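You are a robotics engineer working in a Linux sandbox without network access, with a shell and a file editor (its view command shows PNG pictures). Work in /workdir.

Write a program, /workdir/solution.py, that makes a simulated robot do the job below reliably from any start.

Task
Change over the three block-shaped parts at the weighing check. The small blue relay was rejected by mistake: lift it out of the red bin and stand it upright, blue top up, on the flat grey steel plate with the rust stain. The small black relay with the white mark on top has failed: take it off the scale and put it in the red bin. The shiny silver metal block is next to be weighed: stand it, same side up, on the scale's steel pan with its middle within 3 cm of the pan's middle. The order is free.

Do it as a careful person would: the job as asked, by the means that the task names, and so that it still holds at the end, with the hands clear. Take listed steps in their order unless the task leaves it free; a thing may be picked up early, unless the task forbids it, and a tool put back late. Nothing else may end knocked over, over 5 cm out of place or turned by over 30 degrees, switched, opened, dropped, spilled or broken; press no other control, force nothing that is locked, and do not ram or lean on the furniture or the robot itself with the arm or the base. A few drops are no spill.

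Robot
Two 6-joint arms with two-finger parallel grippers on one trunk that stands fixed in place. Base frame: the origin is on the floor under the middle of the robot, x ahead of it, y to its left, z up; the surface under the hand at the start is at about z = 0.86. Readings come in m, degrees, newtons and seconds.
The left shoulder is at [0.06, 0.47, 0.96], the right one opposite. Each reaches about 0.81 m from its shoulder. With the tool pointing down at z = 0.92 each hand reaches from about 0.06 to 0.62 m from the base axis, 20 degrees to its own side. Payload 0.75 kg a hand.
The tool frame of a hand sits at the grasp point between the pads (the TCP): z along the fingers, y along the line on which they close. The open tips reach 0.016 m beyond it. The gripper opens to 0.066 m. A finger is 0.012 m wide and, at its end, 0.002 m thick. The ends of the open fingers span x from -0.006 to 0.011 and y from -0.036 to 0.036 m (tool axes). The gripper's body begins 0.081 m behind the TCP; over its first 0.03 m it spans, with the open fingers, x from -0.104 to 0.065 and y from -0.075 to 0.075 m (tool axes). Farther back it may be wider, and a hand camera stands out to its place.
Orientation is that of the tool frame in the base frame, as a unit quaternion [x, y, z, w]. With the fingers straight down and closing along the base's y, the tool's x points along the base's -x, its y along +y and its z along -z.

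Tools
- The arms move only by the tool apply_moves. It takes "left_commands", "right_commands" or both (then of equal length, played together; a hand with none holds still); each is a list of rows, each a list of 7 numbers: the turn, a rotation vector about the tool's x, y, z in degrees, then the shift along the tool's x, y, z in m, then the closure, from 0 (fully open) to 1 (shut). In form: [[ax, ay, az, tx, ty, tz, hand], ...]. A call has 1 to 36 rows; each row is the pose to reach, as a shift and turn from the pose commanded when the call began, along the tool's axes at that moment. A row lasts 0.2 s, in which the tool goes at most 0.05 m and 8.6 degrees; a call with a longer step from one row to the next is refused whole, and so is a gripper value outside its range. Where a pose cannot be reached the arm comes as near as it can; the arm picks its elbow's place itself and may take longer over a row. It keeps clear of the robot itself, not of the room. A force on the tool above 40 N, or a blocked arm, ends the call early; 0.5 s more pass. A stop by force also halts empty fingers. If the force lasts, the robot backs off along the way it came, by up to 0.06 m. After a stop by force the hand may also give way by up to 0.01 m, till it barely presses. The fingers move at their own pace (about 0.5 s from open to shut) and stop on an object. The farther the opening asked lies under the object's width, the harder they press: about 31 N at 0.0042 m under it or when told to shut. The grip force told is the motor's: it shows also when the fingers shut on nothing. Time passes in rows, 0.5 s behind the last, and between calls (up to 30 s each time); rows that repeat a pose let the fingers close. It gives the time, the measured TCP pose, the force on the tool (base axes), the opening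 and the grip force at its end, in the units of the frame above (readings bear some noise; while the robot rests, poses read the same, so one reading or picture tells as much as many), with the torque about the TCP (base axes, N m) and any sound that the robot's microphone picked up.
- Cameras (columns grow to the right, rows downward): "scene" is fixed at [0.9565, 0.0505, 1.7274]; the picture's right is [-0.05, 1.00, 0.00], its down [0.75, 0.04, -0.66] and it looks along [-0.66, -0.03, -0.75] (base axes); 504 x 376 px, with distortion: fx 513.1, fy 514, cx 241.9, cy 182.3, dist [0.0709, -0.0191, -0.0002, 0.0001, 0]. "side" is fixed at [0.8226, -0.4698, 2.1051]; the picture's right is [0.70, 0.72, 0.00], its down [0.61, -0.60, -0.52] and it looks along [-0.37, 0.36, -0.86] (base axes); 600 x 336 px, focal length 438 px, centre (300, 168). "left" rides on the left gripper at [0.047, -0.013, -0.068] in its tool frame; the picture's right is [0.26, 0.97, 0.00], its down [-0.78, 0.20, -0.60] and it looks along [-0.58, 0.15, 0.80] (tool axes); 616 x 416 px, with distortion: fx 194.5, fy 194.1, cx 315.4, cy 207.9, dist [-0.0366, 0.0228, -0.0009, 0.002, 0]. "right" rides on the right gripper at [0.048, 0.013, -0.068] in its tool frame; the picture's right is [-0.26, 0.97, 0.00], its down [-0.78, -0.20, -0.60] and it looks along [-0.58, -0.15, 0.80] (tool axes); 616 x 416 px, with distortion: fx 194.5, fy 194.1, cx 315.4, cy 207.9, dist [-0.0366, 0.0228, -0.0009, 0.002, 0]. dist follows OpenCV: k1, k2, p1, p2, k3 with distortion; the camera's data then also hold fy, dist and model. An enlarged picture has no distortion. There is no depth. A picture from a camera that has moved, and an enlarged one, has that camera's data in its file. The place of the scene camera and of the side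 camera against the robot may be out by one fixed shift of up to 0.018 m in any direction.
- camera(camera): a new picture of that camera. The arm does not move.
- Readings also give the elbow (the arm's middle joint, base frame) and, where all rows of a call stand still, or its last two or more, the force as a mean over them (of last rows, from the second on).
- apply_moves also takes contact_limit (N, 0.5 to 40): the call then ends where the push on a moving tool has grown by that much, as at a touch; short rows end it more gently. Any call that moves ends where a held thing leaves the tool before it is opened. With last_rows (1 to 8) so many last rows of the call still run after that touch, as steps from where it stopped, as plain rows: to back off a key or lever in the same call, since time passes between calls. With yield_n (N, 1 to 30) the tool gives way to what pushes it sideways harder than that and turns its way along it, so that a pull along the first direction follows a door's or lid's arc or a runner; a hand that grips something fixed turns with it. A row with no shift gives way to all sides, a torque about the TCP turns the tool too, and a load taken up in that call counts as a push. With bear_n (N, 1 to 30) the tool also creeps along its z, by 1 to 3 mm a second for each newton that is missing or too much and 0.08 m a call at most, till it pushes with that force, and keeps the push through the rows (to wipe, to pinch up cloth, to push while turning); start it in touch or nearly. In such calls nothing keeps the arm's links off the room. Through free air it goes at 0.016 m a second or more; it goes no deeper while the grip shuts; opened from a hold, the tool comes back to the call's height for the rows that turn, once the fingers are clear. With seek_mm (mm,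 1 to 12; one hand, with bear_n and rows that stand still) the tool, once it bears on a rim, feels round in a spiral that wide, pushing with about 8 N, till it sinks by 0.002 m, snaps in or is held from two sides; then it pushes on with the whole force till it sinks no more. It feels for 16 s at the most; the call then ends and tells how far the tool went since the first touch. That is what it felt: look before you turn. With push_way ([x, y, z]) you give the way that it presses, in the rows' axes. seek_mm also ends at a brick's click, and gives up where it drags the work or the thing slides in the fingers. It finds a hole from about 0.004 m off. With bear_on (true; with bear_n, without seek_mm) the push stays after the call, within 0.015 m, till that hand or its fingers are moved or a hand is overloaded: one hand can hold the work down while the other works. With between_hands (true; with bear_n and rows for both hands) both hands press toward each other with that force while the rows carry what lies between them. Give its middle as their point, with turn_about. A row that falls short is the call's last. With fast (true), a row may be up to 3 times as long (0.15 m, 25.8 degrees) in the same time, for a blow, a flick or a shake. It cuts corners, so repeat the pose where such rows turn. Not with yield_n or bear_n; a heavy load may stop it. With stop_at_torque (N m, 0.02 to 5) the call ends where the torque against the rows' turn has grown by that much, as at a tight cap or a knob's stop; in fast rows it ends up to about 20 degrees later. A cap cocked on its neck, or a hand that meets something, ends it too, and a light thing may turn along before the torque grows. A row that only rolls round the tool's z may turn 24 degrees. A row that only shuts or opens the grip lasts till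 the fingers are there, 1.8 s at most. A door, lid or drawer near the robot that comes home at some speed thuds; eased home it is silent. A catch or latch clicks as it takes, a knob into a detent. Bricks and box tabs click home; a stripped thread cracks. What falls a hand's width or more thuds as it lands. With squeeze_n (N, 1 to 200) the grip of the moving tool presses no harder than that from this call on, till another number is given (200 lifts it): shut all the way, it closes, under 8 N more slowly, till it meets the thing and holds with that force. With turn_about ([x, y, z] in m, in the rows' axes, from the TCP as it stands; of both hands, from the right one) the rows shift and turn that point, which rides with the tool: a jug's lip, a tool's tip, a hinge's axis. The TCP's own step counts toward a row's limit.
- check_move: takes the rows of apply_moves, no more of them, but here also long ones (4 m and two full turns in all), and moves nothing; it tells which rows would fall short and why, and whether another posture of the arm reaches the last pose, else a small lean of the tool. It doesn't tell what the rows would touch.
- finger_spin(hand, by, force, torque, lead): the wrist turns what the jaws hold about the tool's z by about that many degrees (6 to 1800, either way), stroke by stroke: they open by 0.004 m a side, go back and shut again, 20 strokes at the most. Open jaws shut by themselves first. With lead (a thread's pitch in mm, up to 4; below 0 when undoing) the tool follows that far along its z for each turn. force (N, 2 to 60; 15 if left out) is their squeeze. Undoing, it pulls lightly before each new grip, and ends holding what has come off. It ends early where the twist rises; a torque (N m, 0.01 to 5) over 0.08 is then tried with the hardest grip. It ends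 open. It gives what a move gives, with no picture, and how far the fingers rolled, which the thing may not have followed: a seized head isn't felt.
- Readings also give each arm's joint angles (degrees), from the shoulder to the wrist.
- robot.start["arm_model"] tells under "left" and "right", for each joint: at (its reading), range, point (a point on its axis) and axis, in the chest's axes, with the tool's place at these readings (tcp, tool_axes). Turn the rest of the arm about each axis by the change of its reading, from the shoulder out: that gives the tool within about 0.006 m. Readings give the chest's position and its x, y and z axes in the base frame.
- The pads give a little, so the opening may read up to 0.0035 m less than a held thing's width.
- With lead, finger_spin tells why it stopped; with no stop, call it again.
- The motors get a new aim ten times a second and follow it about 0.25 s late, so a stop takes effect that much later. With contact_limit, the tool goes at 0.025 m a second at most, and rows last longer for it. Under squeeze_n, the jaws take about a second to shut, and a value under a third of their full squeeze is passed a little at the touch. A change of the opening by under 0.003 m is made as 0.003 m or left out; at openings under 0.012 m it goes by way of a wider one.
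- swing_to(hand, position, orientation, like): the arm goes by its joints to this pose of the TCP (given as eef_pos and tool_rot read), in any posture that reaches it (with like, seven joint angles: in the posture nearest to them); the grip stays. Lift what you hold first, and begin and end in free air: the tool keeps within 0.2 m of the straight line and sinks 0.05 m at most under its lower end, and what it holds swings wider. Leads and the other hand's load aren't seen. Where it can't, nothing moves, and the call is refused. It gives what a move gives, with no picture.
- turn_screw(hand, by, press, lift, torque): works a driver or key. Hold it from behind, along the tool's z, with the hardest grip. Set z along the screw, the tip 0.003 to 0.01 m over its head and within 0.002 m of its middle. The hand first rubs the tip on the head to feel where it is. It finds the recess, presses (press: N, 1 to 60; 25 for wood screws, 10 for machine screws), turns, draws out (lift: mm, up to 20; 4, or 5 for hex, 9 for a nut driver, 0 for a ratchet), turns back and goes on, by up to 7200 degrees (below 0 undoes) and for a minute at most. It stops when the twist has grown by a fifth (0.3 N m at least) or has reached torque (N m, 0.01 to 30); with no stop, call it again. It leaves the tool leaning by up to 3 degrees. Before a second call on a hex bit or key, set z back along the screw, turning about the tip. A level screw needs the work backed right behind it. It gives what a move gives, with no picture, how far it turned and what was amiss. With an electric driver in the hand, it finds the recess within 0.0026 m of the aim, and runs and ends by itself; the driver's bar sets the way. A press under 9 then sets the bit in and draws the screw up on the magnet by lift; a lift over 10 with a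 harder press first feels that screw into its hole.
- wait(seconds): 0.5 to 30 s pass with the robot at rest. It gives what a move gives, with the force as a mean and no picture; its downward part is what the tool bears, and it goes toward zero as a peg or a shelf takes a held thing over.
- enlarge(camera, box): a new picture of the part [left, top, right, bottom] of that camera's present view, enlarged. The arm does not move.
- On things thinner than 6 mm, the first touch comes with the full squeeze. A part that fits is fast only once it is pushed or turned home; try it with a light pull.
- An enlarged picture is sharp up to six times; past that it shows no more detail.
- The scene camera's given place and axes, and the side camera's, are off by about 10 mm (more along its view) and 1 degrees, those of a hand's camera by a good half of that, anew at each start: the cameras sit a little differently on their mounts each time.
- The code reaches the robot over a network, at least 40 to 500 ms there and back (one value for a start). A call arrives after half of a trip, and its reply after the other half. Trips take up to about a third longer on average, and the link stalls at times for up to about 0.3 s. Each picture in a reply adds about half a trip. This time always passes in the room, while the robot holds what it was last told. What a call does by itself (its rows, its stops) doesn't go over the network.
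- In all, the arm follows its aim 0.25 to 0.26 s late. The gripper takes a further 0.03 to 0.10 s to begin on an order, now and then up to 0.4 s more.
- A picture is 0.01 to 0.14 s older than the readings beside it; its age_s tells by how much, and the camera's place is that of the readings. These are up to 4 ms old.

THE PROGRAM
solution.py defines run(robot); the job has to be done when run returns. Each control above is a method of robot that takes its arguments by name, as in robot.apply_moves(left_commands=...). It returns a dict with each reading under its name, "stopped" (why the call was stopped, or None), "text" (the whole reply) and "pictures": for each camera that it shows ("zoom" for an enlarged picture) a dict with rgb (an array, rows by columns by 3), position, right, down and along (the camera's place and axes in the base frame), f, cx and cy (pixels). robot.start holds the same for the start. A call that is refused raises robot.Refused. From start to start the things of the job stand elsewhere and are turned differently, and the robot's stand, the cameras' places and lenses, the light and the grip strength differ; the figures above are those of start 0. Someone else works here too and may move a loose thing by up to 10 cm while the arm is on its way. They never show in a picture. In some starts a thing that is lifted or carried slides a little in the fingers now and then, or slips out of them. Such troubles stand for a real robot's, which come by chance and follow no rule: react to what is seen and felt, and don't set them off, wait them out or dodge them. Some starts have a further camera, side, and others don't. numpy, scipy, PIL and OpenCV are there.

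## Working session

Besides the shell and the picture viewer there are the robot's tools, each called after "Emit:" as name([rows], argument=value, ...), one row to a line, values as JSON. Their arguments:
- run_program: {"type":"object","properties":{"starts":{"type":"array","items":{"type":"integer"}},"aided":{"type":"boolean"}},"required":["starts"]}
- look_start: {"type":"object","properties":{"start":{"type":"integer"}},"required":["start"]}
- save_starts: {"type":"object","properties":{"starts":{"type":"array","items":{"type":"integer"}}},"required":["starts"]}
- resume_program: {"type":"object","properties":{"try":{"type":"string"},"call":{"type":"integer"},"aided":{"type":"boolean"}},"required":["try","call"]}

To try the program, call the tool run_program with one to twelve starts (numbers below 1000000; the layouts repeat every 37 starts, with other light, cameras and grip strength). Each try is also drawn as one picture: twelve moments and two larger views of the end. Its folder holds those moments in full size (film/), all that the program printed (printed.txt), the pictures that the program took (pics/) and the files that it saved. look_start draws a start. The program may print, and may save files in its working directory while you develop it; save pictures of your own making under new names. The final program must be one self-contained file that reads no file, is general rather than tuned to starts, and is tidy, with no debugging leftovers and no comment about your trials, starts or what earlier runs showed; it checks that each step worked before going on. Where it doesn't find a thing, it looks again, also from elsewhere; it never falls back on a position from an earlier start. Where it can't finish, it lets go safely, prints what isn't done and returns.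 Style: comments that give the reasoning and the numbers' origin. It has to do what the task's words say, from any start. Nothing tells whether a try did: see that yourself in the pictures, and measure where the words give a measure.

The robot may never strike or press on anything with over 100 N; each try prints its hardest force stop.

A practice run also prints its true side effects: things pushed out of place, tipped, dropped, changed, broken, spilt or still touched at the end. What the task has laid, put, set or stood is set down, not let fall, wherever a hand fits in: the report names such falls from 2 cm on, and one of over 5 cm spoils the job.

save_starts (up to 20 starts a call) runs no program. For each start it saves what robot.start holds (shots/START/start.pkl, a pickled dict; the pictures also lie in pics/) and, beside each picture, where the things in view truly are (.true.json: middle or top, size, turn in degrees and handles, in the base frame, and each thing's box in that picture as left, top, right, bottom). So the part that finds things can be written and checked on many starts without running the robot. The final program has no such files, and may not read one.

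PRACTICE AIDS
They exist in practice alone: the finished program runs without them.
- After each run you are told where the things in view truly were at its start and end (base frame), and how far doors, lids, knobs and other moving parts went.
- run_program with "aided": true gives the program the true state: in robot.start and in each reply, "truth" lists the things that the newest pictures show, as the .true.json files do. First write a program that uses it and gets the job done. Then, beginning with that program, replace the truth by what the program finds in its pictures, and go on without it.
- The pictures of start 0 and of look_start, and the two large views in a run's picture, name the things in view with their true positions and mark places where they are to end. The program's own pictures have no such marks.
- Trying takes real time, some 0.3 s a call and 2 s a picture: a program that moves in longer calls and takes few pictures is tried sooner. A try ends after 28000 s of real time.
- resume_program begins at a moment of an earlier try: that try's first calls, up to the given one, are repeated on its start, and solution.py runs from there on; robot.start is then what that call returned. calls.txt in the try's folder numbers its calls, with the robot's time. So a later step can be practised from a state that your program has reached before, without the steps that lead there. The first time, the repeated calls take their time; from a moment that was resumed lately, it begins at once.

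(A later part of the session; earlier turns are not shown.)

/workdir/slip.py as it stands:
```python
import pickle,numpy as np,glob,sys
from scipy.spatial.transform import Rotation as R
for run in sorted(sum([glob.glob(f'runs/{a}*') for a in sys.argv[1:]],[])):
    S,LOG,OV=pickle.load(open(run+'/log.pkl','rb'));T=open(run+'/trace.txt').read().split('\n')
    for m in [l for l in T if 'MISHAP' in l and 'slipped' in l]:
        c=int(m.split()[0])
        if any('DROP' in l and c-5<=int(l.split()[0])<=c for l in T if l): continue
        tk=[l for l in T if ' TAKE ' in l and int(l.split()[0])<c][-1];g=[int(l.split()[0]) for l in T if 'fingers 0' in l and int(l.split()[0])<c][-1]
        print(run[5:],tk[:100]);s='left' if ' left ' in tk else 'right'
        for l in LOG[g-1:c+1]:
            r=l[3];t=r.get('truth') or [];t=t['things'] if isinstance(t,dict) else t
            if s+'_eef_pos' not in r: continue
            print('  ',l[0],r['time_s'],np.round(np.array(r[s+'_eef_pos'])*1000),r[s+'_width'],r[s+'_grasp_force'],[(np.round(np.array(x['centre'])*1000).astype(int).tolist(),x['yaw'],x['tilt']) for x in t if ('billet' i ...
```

Emit:
run_program(starts=[40,118,43], aided=true)

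```text
start 40: the program ran to its end; ended at 1665 s after 1255 calls; force stops 0; side effects: none; picture: runs/023_start40/film.png
truly, at the start (base frame, m): skirted relay middle [0.45, 0.05, 0.887], turned -90.0 degrees; bare steel backing plate middle [0.302, 0.173, 0.865], turned 86.0 degrees; skirted relay middle [0.373, -0.246, 0.933], turned -49.0 degrees; red reject bin middle [0.49, 0.05, 0.922], turned -90.0 degrees; billet alloy block middle [0.33, -0.029, 0.883], turned -164.0 degrees; parts scale pan top [0.445, -0.26, 0.91], turned -180.0 degrees; scale power key middle [0.265, -0.32, 0.894], slid to -0.0 (shut 0.0, open 0.002); parts scale middle [0.41, -0.26, 0.885], turned -180.0 degrees; scale tare key middle [0.265, -0.37, 0.894], slid to -0.0 (shut 0.0, open 0.002)
truly, at the end (base frame, m): skirted relay middle [0.301, 0.172, 0.893], turned -165.0 degrees; bare steel backing plate middle [0.302, 0.173, 0.865], turned 86.0 degrees; skirted relay middle [0.464, 0.034, 0.887], turned -180.0 degrees; red reject bin middle [0.49, 0.05, 0.922], turned -90.0 degrees; billet alloy block middle [0.419, -0.21, 0.933], turned 91.0 degrees; parts scale pan top [0.445, -0.26, 0.91], turned 180.0 degrees; parts scale middle [0.41, -0.26, 0.885], turned 180.0 degrees; scale power key middle [0.265, -0.32, 0.894], slid to -0.0 (shut 0.0, open 0.002); scale tare key middle [0.265, -0.37, 0.894], slid to -0.0 (shut 0.0, open 0.002); wire brush middle [0.3, 0.55, 0.88], turned -90.0 degrees; intake tube middle [0.716, -0.381, 0.911], turned -90.0 degrees; degreaser spray bottle middle [0.535, 0.62, 0.995], turned -90.0 degrees; sponge middle [0.535, 0.46, 0.876]; hose clamp middle [0.787, -0.167, 0.866], turned -90.0 degrees; hose clamp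 middle [0.793, -0.162, 0.879], turned -90.0 degrees; machined pump bracket middle [0.731, -0.002, 0.871], turned -90.0 degrees
truly, parts that move: scale power key slides from 0 (shut) to 2 (open) mm: -0 at the start, -0 to -0 on the way, -0 at the end; scale tare key slides from 0 (shut) to 2 (open) mm: -0 at the start, -0 to -0 on the way, -0 at the end; degreaser spray bottle trigger turns from 0 (shut) to 20 (open) degrees: -0 at the start, -0 to -0 on the way, -0 at the end
the silver block is not as planned for; trying again

start 118: the program ran to its end; ended at 1813 s after 1315 calls; force stops 0; side effects: none; picture: runs/023_start118/film.png
truly, at the start (base frame, m): skirted relay middle [0.45, 0.15, 0.887], turned -90.0 degrees; bare steel backing plate middle [0.284, 0.314, 0.865], turned 6.0 degrees; skirted relay middle [0.326, -0.169, 0.933], turned -133.0 degrees; red reject bin middle [0.49, 0.15, 0.922], turned -90.0 degrees; billet alloy block middle [0.31, 0.112, 0.883], turned -18.0 degrees; parts scale pan top [0.445, -0.16, 0.91], turned -180.0 degrees; scale tare key middle [0.265, -0.27, 0.894], slid to -0.0 (shut 0.0, open 0.002); scale power key middle [0.265, -0.22, 0.894], slid to -0.0 (shut 0.0, open 0.002); parts scale middle [0.41, -0.16, 0.885], turned -180.0 degrees
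truly, at the end (base frame, m): skirted relay middle [0.285, 0.314, 0.893], turned -120.0 degrees; bare steel backing plate middle [0.284, 0.314, 0.865], turned 6.0 degrees; skirted relay middle [0.46, 0.137, 0.887], turned -90.0 degrees; red reject bin middle [0.49, 0.15, 0.922], turned -90.0 degrees; billet alloy block middle [0.415, -0.107, 0.933], turned 0.0 degrees; parts scale pan top [0.445, -0.16, 0.91], turned -180.0 degrees; parts scale middle [0.41, -0.16, 0.885], turned -180.0 degrees; scale power key middle [0.265, -0.22, 0.894], slid to -0.0 (shut 0.0, open 0.002); scale tare key middle [0.265, -0.27, 0.894], slid to -0.0 (shut 0.0, open 0.002); wire brush middle [0.3, 0.65, 0.88], turned -90.0 degrees; intake tube middle [0.716, -0.281, 0.911], turned -90.0 degrees; hose clamp middle [0.787, -0.067, 0.866], turned -90.0 degrees; hose clamp middle [0.793, -0.062, 0.879], turned -90.0 degrees; degreaser spray bottle middle [0.535, 0.72, 0.995], turned -90.0 degrees; machined pump bracket middle [0.731, 0.098, 0.871], turned -90.0 degrees
truly, parts that move: scale tare key slides from 0 (shut) to 2 (open) mm: -0 at the start, -0 to -0 on the way, -0 at the end; scale power key slides from 0 (shut) to 2 (open) mm: -0 at the start, -0 to -0 on the way, -0 at the end; degreaser spray bottle trigger turns from 0 (shut) to 20 (open) degrees: -0 at the start, -0 to -0 on the way, -0 at the end
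the silver block has slipped out; trying again
The silver block has fallen once. Its top and underside look alike, so it may now be upside down.

start 43: the program ran to its end; ended at 1905 s after 1250 calls; force stops 1, the hardest at 40 N; side effects: none; picture: runs/023_start43/film.png
truly, at the start (base frame, m): skirted relay middle [0.45, 0.15, 0.887], turned -90.0 degrees; bare steel backing plate middle [0.302, 0.34, 0.865], turned -28.0 degrees; skirted relay middle [0.34, -0.21, 0.933], turned -171.0 degrees; red reject bin middle [0.49, 0.15, 0.922], turned -90.0 degrees; billet alloy block middle [0.248, 0.089, 0.883], turned 65.0 degrees; parts scale pan top [0.445, -0.16, 0.91], turned -180.0 degrees; scale tare key middle [0.265, -0.27, 0.894], slid to -0.0 (shut 0.0, open 0.002); scale power key middle [0.265, -0.22, 0.894], slid to -0.0 (shut 0.0, open 0.002); parts scale middle [0.41, -0.16, 0.885], turned -180.0 degrees
truly, at the end (base frame, m): skirted relay middle [0.304, 0.341, 0.893], turned -91.0 degrees; bare steel backing plate middle [0.302, 0.34, 0.865], turned -28.0 degrees; skirted relay middle [0.46, 0.138, 0.887], turned -90.0 degrees; red reject bin middle [0.49, 0.15, 0.922], turned -90.0 degrees; billet alloy block middle [0.415, -0.21, 0.933], turned 31.0 degrees; parts scale pan top [0.445, -0.16, 0.91], turned -180.0 degrees; parts scale middle [0.41, -0.16, 0.885], turned -180.0 degrees; scale power key middle [0.265, -0.22, 0.894], slid to -0.0 (shut 0.0, open 0.002); scale tare key middle [0.265, -0.27, 0.894], slid to -0.0 (shut 0.0, open 0.002); intake tube middle [0.716, -0.281, 0.911], turned -90.0 degrees; wire brush middle [0.3, 0.65, 0.88], turned -90.0 degrees; sponge middle [0.535, 0.56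, 0.876]; degreaser spray bottle middle [0.535, 0.72, 0.995], turned -90.0 degrees; hose clamp middle [0.787, -0.067, 0.866], turned -90.0 degrees; cone air filter middle [0.829, -0.286, 0.931], turned -90.0 degrees; hose clamp middle [0.793, -0.062, 0.879], turned -90.0 degrees
truly, parts that move: scale tare key slides from 0 (shut) to 2 (open) mm: -0 at the start, -0 to -0 on the way, -0 at the end; scale power key slides from 0 (shut) to 2 (open) mm: -0 at the start, -0 to -0 on the way, -0 at the end; degreaser spray bottle trigger turns from 0 (shut) to 20 (open) degrees: -0 at the start, -0 to -0 on the way, -0 at the end
the silver block found no footing at the expected height; trying again
the right arm was stopped: stopped in row 1 (right hand): the force on the tool passed its limit at 40 N (the readings are from after the stop); the commanded pose is now the measured one; trying again
```

```bash
cd /workdir; ls; ls runs 2>/dev/null | tail -20; python3 slip.py 023; python3 slides.py | tail -20
```

```text
bl.py
build.py
ce.py
cfg.py
cs.py
dev.py
ds
ed.py
ef.py
exp.py
ff.py
fr.py
fr2.py
fr3.py
fr4.py
fric.npy
gt.py
hooks.py
inj.py
inj2.py
inj4.py
mkds.py
mkexp.py
mlib.py
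mont.py
mv.py
mvd.py
noside.py
ov.py
pics
r1.py
raw.py
reg.pkl
reg2.pkl
rp.py
runs
shots
show.py
sl.py
slides.py
slip.py
sm.py
solution.py
src
src_v1
src_v2
start0
t1.py
t10.py
t11.py
t12.py
t13.py
t14.py
t15.py
t16.py
t17.py
t18.py
t19.py
t2.py
t20.py
t21.py
t22.py
t3.py
t4.py
t5.py
t6.py
t7.py
t8.py
t9.py
tb.py
tt.py
tz.py
tz2.py
v
019_start87
019_start88
019_start90
019_start92
019_start93
020_start111
020_start113
020_start115
020_start120
021_start111
021_start113
021_start115
021_start121
022_start114
022_start116
022_start118
022_start123
023_start118
023_start40
023_start43
023_start118  99 TAKE silver block right (307,114,-18) z860 w42 tilt-40 h29 yaw72 cost[6.6]
   115 171.1 [308. 107. 882.] 0.0408 33.2 [([311, 112, 883], -18.0, 0)] 
   116 172.6 [308. 105. 897.] 0.0408 32.8 [([310, 111, 898], -18.0, 1)] 
   117 173.9 [310. 106. 942.] 0.0408 33.7 [([312, 111, 943], -18.0, 0)] 
   118 175.7 [311. 106. 979.] 0.0 20.9 [([338, 98, 883], -71.0, 0)] stopped in row 3 (
   119 177.2 [ 312.  105. 1038.] 0.0 21.0 [([338, 98, 883], -71.0, 0)] 
009_11 F30 n5 | 009_12 F32 n5 | 009_19 F33 n4 bla0:8 | 009_3 F33 n4 bla5:7 | 010_38 F33 n4 | 010_39 F22 n4 sil-20:9 | 010_41 F33 n4 | 010_42 F31 n5 | 010_43 F33 n5 bla5:5 sil-20:OUT | 010_44 F29 n5 sil-40:6 | 010_45 F32 n4 bla0:8 sil-20:12 | 010_52 F24 n5 | 015_41 F33 n4 | 015_42 F32 n6 | 015_44 F29 n4 | 015_50 F33 n4 bla-30:8 | 016_0 F30 n2 | 016_1 F33 n5 | 016_15 F22 n7 | 016_2 F32 n8 | 017_40 F33 n33 blu5:14 sil-10:20 sil-20:19 sil-20:OUT sil-20:OUT sil-20:19 sil-10:21 sil-50:OUT sil-10:18 | 017_46 F33 n27 bla0:7 sil0:24 sil0:21 | 017_47 F20 n12 | 017_48 F33 n34 | 018_74 F20 n4 | 018_76 F31 n4 bla-10:9 | 018_78 F34 n4 bla-10:8 sil-40:10 | 018_80 F33 n4 | 018_82 F33 n4 | 018_84 F21 n4 | 019_75 F32 n4 blu5:6 | 019_77 F22 n4 | 019_85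 F25 n5 | 019_87 F33 n4 bla-30:8 | 019_88 F28 n4 sil-50:6 | 019_90 F32 n5 | 019_92 F21 n5 | 019_93 F27 n4 | 020_111 F27 n33 sil0:22 sil0:19 sil0:24 | 020_113 F34 n34 sil20:10 | 020_115 F23 n4 | 020_120 F25 n5 blu5:11 | 021_111 F27 n5 bla-30:22 | 021_113 F33 n6 | 021_115 F23 n5 | 021_121 F33 n7 | 022_114 F25 n4 | 022_116 F21 n6 bla0:7 | 022_118 F33 n6 sil-40:OUT | 022_123 F33 n8 sil-30:OUT | 023_118 F33 n49 bla-5:13 sil-40:OUT sil-30:6 sil-30:6 sil-30:6 sil-30:18 sil-30:27 sil-30:7 sil-30:6 sil-30:6 sil-30:18 sil-30:5 sil-30:6 sil-30:7 sil-30:6 sil-30:8 sil-30:10 sil-30:19 sil-30:13 sil-30:6 sil-30:7 sil-30:19 sil-30:7 sil-30:6 sil-30:10 sil-30:10 sil-30:6 | 023_40 F33 n48 sil-30:22 sil-30:21 sil-30:20 sil-30:20 sil-30:22 sil-30:20 sil-30:21 sil-30:24 | 023_43 F32 n48 sil30:29 sil30:20 sil30:27 sil30:21 sil30:7 sil30:20 sil30:22 | 
```

```bash
cd /workdir; cat src/a_base.py src/b_view.py
```

```text
"""Change over the three parts at the weighing check.

Blue relay: red bin -> steel plate.  Black relay: scale -> red bin.  Silver block: bench -> pan.

The arms' readings are off by degrees, so the hand cameras do the measuring.  Outlines of the
bin, pan, plate and fingertips are fitted to every picture, and one Kalman filter turns the fits
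into joint offsets, camera mounts and the places of the things.  A small planner then picks arm,
grip and path from reach and clearance.  Neither arm reaches both bin and pan's middle, so a part
may be set down once between the arms.  Every step is checked in a fresh picture.

Lengths are in metres and angles in radians.  A pose is a 4 x 4 matrix in the base frame.
"""
import itertools

import cv2
import numpy as np
from scipy.ndimage import gaussian_filter1d, maximum_filter1d, minimum_filter1d
from scipy.spatial.transform import Rotation

DEG = np.pi / 180
UP = np.array([0.0, 0.0, 1.0])
SIDES = ("left", "right")

# The bench height is given by the task; the other sizes are measured on the things themselves.
BENCH = 0.86
RELAY_SIZE = (0.027, 0.027, 0.046)
BLOCK_SIZE = (0.042, 0.054, 0.046)
BLOCK_ROUNDING = 0.004
BLOCK_INSET = (0.0325, 0.0455)       # a crisp flat in its top and its underside; the sides have none
PLATE_SIZE = (0.170, 0.090, 0.010)
PAN_SIZE = (0.280, 0.290, 0.050)     # the height is that of the pan over the bench
PANEL_SIZE = (0.080, 0.300, 0.036)   # the scale's strip with keys and display, on the pan's -x side
BIN_SIZE = (0.231, 0.148, 0.127)     # at the rim; the open front is on the bin's -x side
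BIN_TAPER = (0.004, 0.005)           # each wall stands this much farther in at the bottom
BIN_FRONT = 0.083                    # height of the low front wall
BIN_FLANGE = 0.015                   # the side walls reach this far round the front
BIN_WALL = 0.004                     # thickness of the walls and the floor

# The gripper in its tool frame: from the task's figures, and from pictures where these give none.
FULL_OPENING = 0.066
TIP = 0.016                          # the fingertips reach this far beyond the TCP
PAD_X = 0.0025                       # the middle of the pads lies this far along the tool's x
# A finger's sections from the tip back: z, x from, x to, and y from, y to beyond the opening.
FINGER = ((TIP, -0.0028, 0.0078, 0.0, 0.0003),
          (-0.020, -0.0143, 0.015, 0.003, 0.016),
          (-0.040, -0.022, 0.023, 0.005, 0.027),
          (-0.056, -0.028, 0.032, 0.007, 0.029),
          (-0.081, -0.021, 0.022, 0.008, 0.029))
# The rest of the hand as profiles (x, z), each with its half width in y.
HAND = ((0.076, ((-0.031, -0.107), (-0.021, -0.081), (0, -0.081), (0.021, -0.081), (0.031, -0.107))),
        (0.025, ((0.04, -0.077), (0.065, -0.077), (0.065, -0.097))),                       # camera
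        (0.026, ((-0.04, -0.091), (-0.048, -0.118), (-0.068, -0.118), (-0.105, -0.10),
                 (-0.118, -0.13))),                                                        # bracket
        (0.035, ((0.035, -0.107), (0.04, -0.23), (-0.04, -0.23), (-0.035, -0.107))))       # wrist


def frame(shift=(0, 0, 0), turn=(0, 0, 0)):
    """The pose with this shift and this rotation vector."""
    pose = np.eye(4)
    pose[:3, :3] = cv2.Rodrigues(np.array(turn, float))[0]
    pose[:3, 3] = shift
    return pose


def offset(start, end):
    """Shift and rotation vector that lead from one pose to another, in the first one's axes."""
    step = np.linalg.inv(start) @ end
    return np.r_[step[:3, 3], Rotation.from_matrix(step[:3, :3]).as_rotvec()]


def carry(pose, points):
    """Points given in a frame, in the frame's parent; for a stack of poses, a stack of sets."""
    return points @ np.swapaxes(pose[..., :3, :3], -1, -2) + pose[..., None, :3, 3]


def into(pose, points):
    return (points - pose[:3, 3]) @ pose[:3, :3]


def unit(vectors):
    return vectors / (np.linalg.norm(vectors, axis=-1, keepdims=True) + 1e-12)


def dot(a, b):
    return (a * b).sum(axis=-1)


def wrap(angle, period=2 * np.pi):
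    return (angle + period / 2) % period - period / 2


def ring(x0, x1, y0, y1, z):
    return np.array([(x0, y0, z), (x1, y0, z), (x1, y1, z), (x0, y1, z)], float)


def centred_ring(length, width, z):
    return ring(-length / 2, length / 2, -width / 2, width / 2, z)


def ring_edges(corners):
    return [(corners[i], corners[(i + 1) % 4]) for i in range(4)]


def prism(low, high):
    """Faces and edges of the solid between two rings of four corners."""
    walls = [(low[i], low[(i + 1) % 4], high[(i + 1) % 4], high[i]) for i in range(4)]
    return np.array([low, high] + walls), ring_edges(low) + ring_edges(high) + list(zip(low, high))


def along_edges(edges, spacing, margin=0.0):
    """Points on these edges, leaving out a margin at the corners, and the edges' directions."""
    points, ways = [], []
    for a, b in edges:
        length = np.linalg.norm(b - a)
        count = max(2, round((length - 2 * margin) / spacing) + 1)
        points.append(a + np.linspace(margin, length - margin, count)[:, None] * unit(b - a))
        ways.append(np.tile(unit(b - a), (count, 1)))
    return np.vstack(points), np.vstack(ways)


def first_hit(faces, eye, points):
    """Where the ray from the eye to each point first meets a face: 1 at the point, inf for never."""
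    rays = points - eye
    nearest = np.full(len(points), np.inf)
    for face in faces:
        # A ray passes through a convex face if it is on the same side of all four edges.
        sides = rays @ np.cross(face - eye, np.roll(face, -1, axis=0) - eye).T
        normal = np.cross(face[2] - face[0], face[3] - face[1])
        share = (face[0] - eye) @ normal / (rays @ normal + 1e-18)
        through = ((sides > 0).all(1) | (sides < 0).all(1)) & (share > 0)
        nearest[through] = np.minimum(nearest, share)[through]
    return nearest


def finger_rings(opening):
    """For each finger the rings of its sections, from the tip back."""
    return [[ring(x0, x1, sign * (opening / 2 + y0), sign * (opening / 2 + y1), z)
             for z, x0, x1, y0, y1 in FINGER] for sign in (-1, 1)]


def finger_faces(opening):
    return np.vstack([prism(a, b)[0] for rings in finger_rings(opening)
                      for a, b in zip(rings, rings[1:])])


def bin_shape():
    """Faces and edges of the bin: a floor, three high walls and a low front between flanges."""
    length, width, height = BIN_SIZE
    top = centred_ring(length, width, height)
    low = centred_ring(length - 2 * BIN_TAPER[0], width - 2 * BIN_TAPER[1], 0)
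    lip = low + (top - low) * BIN_FRONT / height
    faces = [low, (low[3], low[0], lip[0], lip[3])]
    faces += [(low[i], low[i + 1], top[i + 1], top[i]) for i in range(3)]
    edges = ring_edges(top)[:3] + ring_edges(low) + [(lip[3], lip[0])] + list(zip(low, top))
    for corner, inward in ((0, BIN_FLANGE), (3, -BIN_FLANGE)):
        foot, head = lip[corner] + (0, inward, 0), top[corner] + (0, inward, 0)
        faces.append((lip[corner], foot, head, top[corner]))
        edges.append((foot, head))
    return np.array(faces), edges


class Linkage:
    """An arm's geometry: two links from the shoulder to a wrist whose three axes meet."""

    def __init__(self, model, chest):
        points = np.array(model["point"]) + chest
        self.shoulder = points[1]
        self.upper = np.linalg.norm(points[3] - points[1])
        self.fore = np.linalg.norm(points[5] - points[3])
        self.hand = np.linalg.norm(np.array(model["tcp"]) + chest - points[5])

    def wrist(self, tool):
        return tool[..., :3, 3] - self.hand * tool[..., :3, 2]

    def stretch(self, tool):
        """Distance from the shoulder to the wrist."""
        return np.linalg.norm(self.wrist(tool) - self.shoulder, axis=-1)

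    def joints(self, tool):
        """Axis and a point on it for each of the six joints, with the elbow up."""
        wrist, fingers = self.wrist(tool), tool[..., :3, 2]
        span = np.minimum(self.stretch(tool), self.upper + self.fore - 1e-4)[..., None]
        out = unit(wrist - self.shoulder)
        across = unit(np.cross(UP, out))
        reach = (span ** 2 + self.upper ** 2 - self.fore ** 2) / (2 * span)
        rise = np.sqrt(np.maximum(self.upper ** 2 - reach ** 2, 0))
        elbow = self.shoulder + reach * out + rise * np.cross(out, across)
        forearm = unit(wrist - elbow)
        axes = (UP, across, across, forearm, unit(np.cross(forearm, fingers)), fingers)
        return axes, (self.shoulder, self.shoulder, elbow, wrist, wrist, wrist)

    def angles(self, tool):
        """The six joint angles; the last is the roll from where the hand camera faces the shoulder."""
        (_, across, _, forearm, hinge, fingers), (_, _, elbow, _, _, _) = self.joints(tool)
        out, upper = np.cross(across, UP), elbow - self.shoulder
        turns = (((1, 0, 0), out, UP), (out, upper, across), (upper, forearm, across),
                 (across, hinge, forearm), (forearm, fingers, hinge), (hinge, tool[..., :3, 1], fingers))
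        return np.stack([np.arctan2(dot(np.cross(a, b), axis), dot(a, b)) for a, b, axis in turns], -1)

    def shifted(self, tool, offsets):
        """Where the tool gets to if each joint turns on by its offset."""
        for axis, point, angle in reversed(list(zip(*self.joints(tool), offsets))):
            tool = frame(point, axis * angle) @ frame(-point) @ tool
        return tool


# ---------------------------------------------------------------------------------- pictures

def sample(image, pixels):
    pixels = pixels.astype(np.float32)
    return cv2.remap(image, pixels[..., 0], pixels[..., 1], cv2.INTER_LINEAR,
                     borderMode=cv2.BORDER_REPLICATE)


def soft(value, low, high):
    """0 below low, 1 above high."""
    return np.clip((value - low) / (high - low), 0, 1)


class View:
    """One picture with its lens, its camera's pose as told, and maps of the colours that matter."""

    def __init__(self, camera, picture):
        self.camera = camera
        self.told = np.eye(4)
        axes = np.column_stack([picture[key] for key in ("right", "down", "along")])
        self.told[:3, :3] = Rotation.from_matrix(axes).as_matrix()
        self.told[:3, 3] = picture["position"]
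        self.focal = np.array([picture["f"], picture.get("fy", picture["f"])])
        self.centre = np.array([picture["cx"], picture["cy"]]) - 0.5   # counted from pixel middles
        self.distortion = np.array(picture.get("dist", np.zeros(5)), float)
        self.rgb = cv2.GaussianBlur(picture["rgb"].astype(np.float32) / 255, (0, 0), 0.6)
        self.extent = np.array(self.rgb.shape[1::-1])
        self.masked = np.zeros(self.rgb.shape[:2], np.float32)
        # Colours are judged by ratios, which hold under any light; the 0.05 quiets dark grain.
        r, g, b = cv2.split(self.rgb)
        red = soft((r - np.maximum(g, b)) / (r + 0.05), 0.15, 0.45)
        blue = soft((b - np.maximum(r, g)) / (b + 0.05), 0.2, 0.35)
        dark = soft(self.rgb.max(axis=2), 0.50, 0.34) * (1 - red)
        rust = soft((r - g) / (r + 0.05), 0.06, 0.16) * (1 - red)
        grain = cv2.morphologyEx(cv2.GaussianBlur(g, (0, 0), 0.8), cv2.MORPH_GRADIENT, np.ones((3, 3)))
        metal = (1 - red) * (1 - blue) * (1 - rust) * soft(r, 0.2, 0.3) * soft(grain, 0.16, 0.06)
        slate = soft(g, 0.65, 0.5) * soft((b - r) / (b + 0.05), -0.1, -0.02)
        self.colours = {"red": red, "blue": blue, "black": dark * (1 - blue), "rust": rust,
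                        "metal": metal, "slate": slate}
        # Images for edges.  All but the first must rise toward a thing's inside; relays and
        # fingers are all low in red against whatever is behind them.
        self.channels = {"any": self.rgb, "red": 0.5 * red, "shade": -r, "light": g}

    def pixels(self, points):
        """Pixels of points in the camera's frame, and which of them fall in the picture."""
        depth = np.maximum(points[..., 2], 1e-3)
        x, y = np.clip(points[..., 0] / depth, -3, 3), np.clip(points[..., 1] / depth, -3, 3)
        k1, k2, p1, p2, k3 = self.distortion
        r2 = x * x + y * y
        gain = 1 + r2 * (k1 + r2 * (k2 + r2 * k3))
        bent = np.stack([x * gain + 2 * p1 * x * y + p2 * (r2 + 2 * x * x),
                         y * gain + 2 * p2 * x * y + p1 * (r2 + 2 * y * y)], axis=-1)
        pixels = bent * self.focal + self.centre
        # The lens formula folds back far outside the picture, so the angle is limited as well.
        widest = 1.2 * np.linalg.norm(np.maximum(self.centre, self.extent - self.centre) / self.focal)
        inside = (pixels > 2).all(-1) & (pixels < self.extent - 3).all(-1)
        return pixels, inside & (points[..., 2] > 0.02) & (r2 < widest ** 2)

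    def mask_out(self, faces):
        """Marks as unusable the pixels that show these faces, given in the camera's frame."""
        columns, rows = self.extent // 4
        grid = np.stack(np.meshgrid(np.arange(columns), np.arange(rows)), -1).reshape(-1, 1, 2)
        lens = np.array([[self.focal[0], 0, self.centre[0]], [0, self.focal[1], self.centre[1]],
                         [0, 0, 1]])
        rays = cv2.undistortPoints(grid * 4.0 + 1.5, lens, self.distortion).reshape(-1, 2)
        hit = np.isfinite(first_hit(faces, np.zeros(3), np.c_[rays, np.ones(len(rays))]))
        mask = cv2.dilate(hit.reshape(rows, columns).astype(np.float32), np.ones((3, 3)))
        self.masked += cv2.resize(mask, tuple(self.extent), interpolation=cv2.INTER_NEAREST)


def silhouette(faces, edges, eye, spacing, margin):
    """The points of a solid's edges that lie on its outline, and the way inward from each."""
    points, ways = along_edges(edges, spacing, margin)
    side = unit(np.cross(ways, points - eye))
    covered = [np.isfinite(first_hit(faces, eye, points + step * side)) for step in (3e-4, -3e-4)]
    on_outline = covered[0] != covered[1]
    return points[on_outline], (side * np.where(covered[0], 1, -1)[:, None])[on_outline]


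def rim(corners, eye, spacing, margin):
    """Points round a flat face, and for each a way across its edge."""
    points, ways = along_edges(ring_edges(corners), spacing, margin)
    return points, unit(np.cross(ways, points - eye))


def edge_strength(contrast):
    """Contrast over two pixels as a value from 0 to 1; a faint but real edge (0.06) gives 0.5."""
    return contrast ** 2 / (contrast ** 2 + 0.06 ** 2)


class Outline:
    """A model's edge points as a picture should show them if the model stands at a given pose."""

    def __init__(self, view, model, pose, cover):
        runs = model.outline(into(pose, np.zeros(3)))
        points, inward = (np.vstack([run[k] for run in runs]) for k in (1, 2))
        kinds = np.concatenate([[run[0]] * len(run[1]) for run in runs])
        placed = carry(pose, points)
        pixels, usable = view.pixels(placed)
        usable &= first_hit(cover, np.zeros(3), placed) > 0.97
        usable &= sample(view.masked, pixels[None])[0] == 0
        self.view, self.kinds = view, kinds[usable]
        self.share, self.count = usable.mean(), usable.sum()
        points, inward, placed = points[usable], inward[usable], placed[usable]
        self.pixels = pixels[usable]
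        # How the pixel moves as the point moves along each of the model's axes.
        flow = np.stack([view.pixels(placed + 1e-5 * axis)[0] - self.pixels
                         for axis in pose[:3, :3].T], axis=-1) / 1e-5
        ways = np.cross(inward, points - into(pose, np.zeros(3)))
        self.tangent = unit(np.einsum("nij,nj->ni", flow, ways))
        normal = self.tangent[:, ::-1] * (-1, 1)
        self.normal = normal * np.sign(np.einsum("ni,nij,nj->n", normal, flow, inward))[:, None]
        slope = np.einsum("ni,nij->nj", self.normal, flow)
        self.jacobian = np.c_[slope, np.cross(points, slope)]
        self.scale = np.linalg.norm(slope, axis=1)       # pixels per metre

    def contrast(self, reach):
        """Edge contrast at each pixel step across the outline, from -reach to reach."""
        steps = np.arange(-reach - 1, reach + 2)[None, :, None]
        line = self.pixels[:, None] + steps * self.normal[:, None]
        contrast = np.zeros((self.count, 2 * reach + 1))
        for kind in set(self.kinds):
            image = self.view.channels[kind]
            profile = sum(sample(image, line + k * self.tangent[:, None]) for k in (-1.5, 0, 1.5))
            rise = (profile[:, 2:] - profile[:, :-2]) / 3
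            rise = np.linalg.norm(rise, axis=2) / 1.5 if kind == "any" else np.maximum(rise, 0)
            contrast[self.kinds == kind] = rise[self.kinds == kind]
        return contrast * (sample(self.view.masked, line[:, 1:-1]) == 0)


def best_shift(outline, reach, mean, spread, rng):
    """The pose change that lays most of the outline on edges, by ever narrower random trials."""
    contrast = outline.contrast(reach)
    strength = contrast / (contrast + 0.1)
    stiffness = np.linalg.inv(spread)
    centre, cloud = mean, spread
    for blur in np.geomspace(max(reach / 10, 1), 0.8, 8):
        smooth = gaussian_filter1d(strength, blur, axis=1) * np.sqrt(blur)
        smooth = np.pad(smooth - smooth.mean(axis=1, keepdims=True), ((0, 0), (1, 1)))
        trials = rng.multivariate_normal(centre, cloud, 2000, check_valid="ignore")
        steps = np.clip(np.rint(trials @ outline.jacobian.T) + reach + 1, 0, 2 * reach + 2)
        score = smooth[np.arange(outline.count), steps.astype(int)].sum(axis=1)
        score -= 0.5 * (((trials - mean) @ stiffness) * (trials - mean)).sum(axis=1)
        best = trials[np.argsort(-score)[:40]]
        centre, cloud = best.mean(axis=0), 1.3 * np.cov(best.T)
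    return centre


class Fit:
    """A model fitted to a picture, starting from a pose in the camera's frame and its covariance.

    match is the share of the visible outline that lies on an edge, share the visible part of
    the outline, and information the inverse covariance that the picture alone gives the pose.
    """

    def __init__(self, view, model, start, spread, cover):
        self.pose, self.match, self.share, self.information = start, 0.0, 0.0, np.zeros((6, 6))
        rng = np.random.default_rng(0)
        for narrowing in (1.0, 0.05, None, None, None):
            outline = Outline(view, model, self.pose, cover)
            self.share = outline.share
            if outline.count < 8:
                self.match = 0.0
                return
            back = offset(self.pose, start)
            if narrowing is None:
                step = self._refine(outline, model.error, back, spread)
            else:
                play = np.sqrt((outline.jacobian @ (narrowing * spread) * outline.jacobian).sum(1))
                reach = int(np.clip(3 * np.percentile(play, 80), 4, 45))
                step = best_shift(outline, reach, np.zeros(6), narrowing * spread, rng)
            self.pose = self.pose @ frame(step[:3], step[3:])

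    def _refine(self, outline, model_error, back, spread):
        """One robust least-squares step onto the nearest edges."""
        contrast = outline.contrast(3)
        steps = np.arange(-3, 4)
        peaked = (contrast * np.exp(-steps ** 2 / 18)) ** 4 + 1e-20
        gaps = peaked @ steps / peaked.sum(axis=1)
        strength = edge_strength(contrast.max(axis=1))
        # Half a pixel of noise and the model's error, which some four neighbours share.
        variance = 0.5 ** 2 + (model_error * outline.scale) ** 2
        jacobian, stiffness, step = outline.jacobian, np.linalg.inv(spread), np.zeros(6)
        for _ in range(4):
            agreement = 1 / (1 + (jacobian @ step - gaps) ** 2 / (2 * variance))
            weight = strength * agreement / (4 * variance)
            self.information = jacobian.T @ (jacobian * weight[:, None])
            step = np.linalg.solve(self.information + stiffness,
                                   jacobian.T @ (weight * gaps) + stiffness @ back)
        self.match = float(np.mean(strength * agreement))
        return step
```

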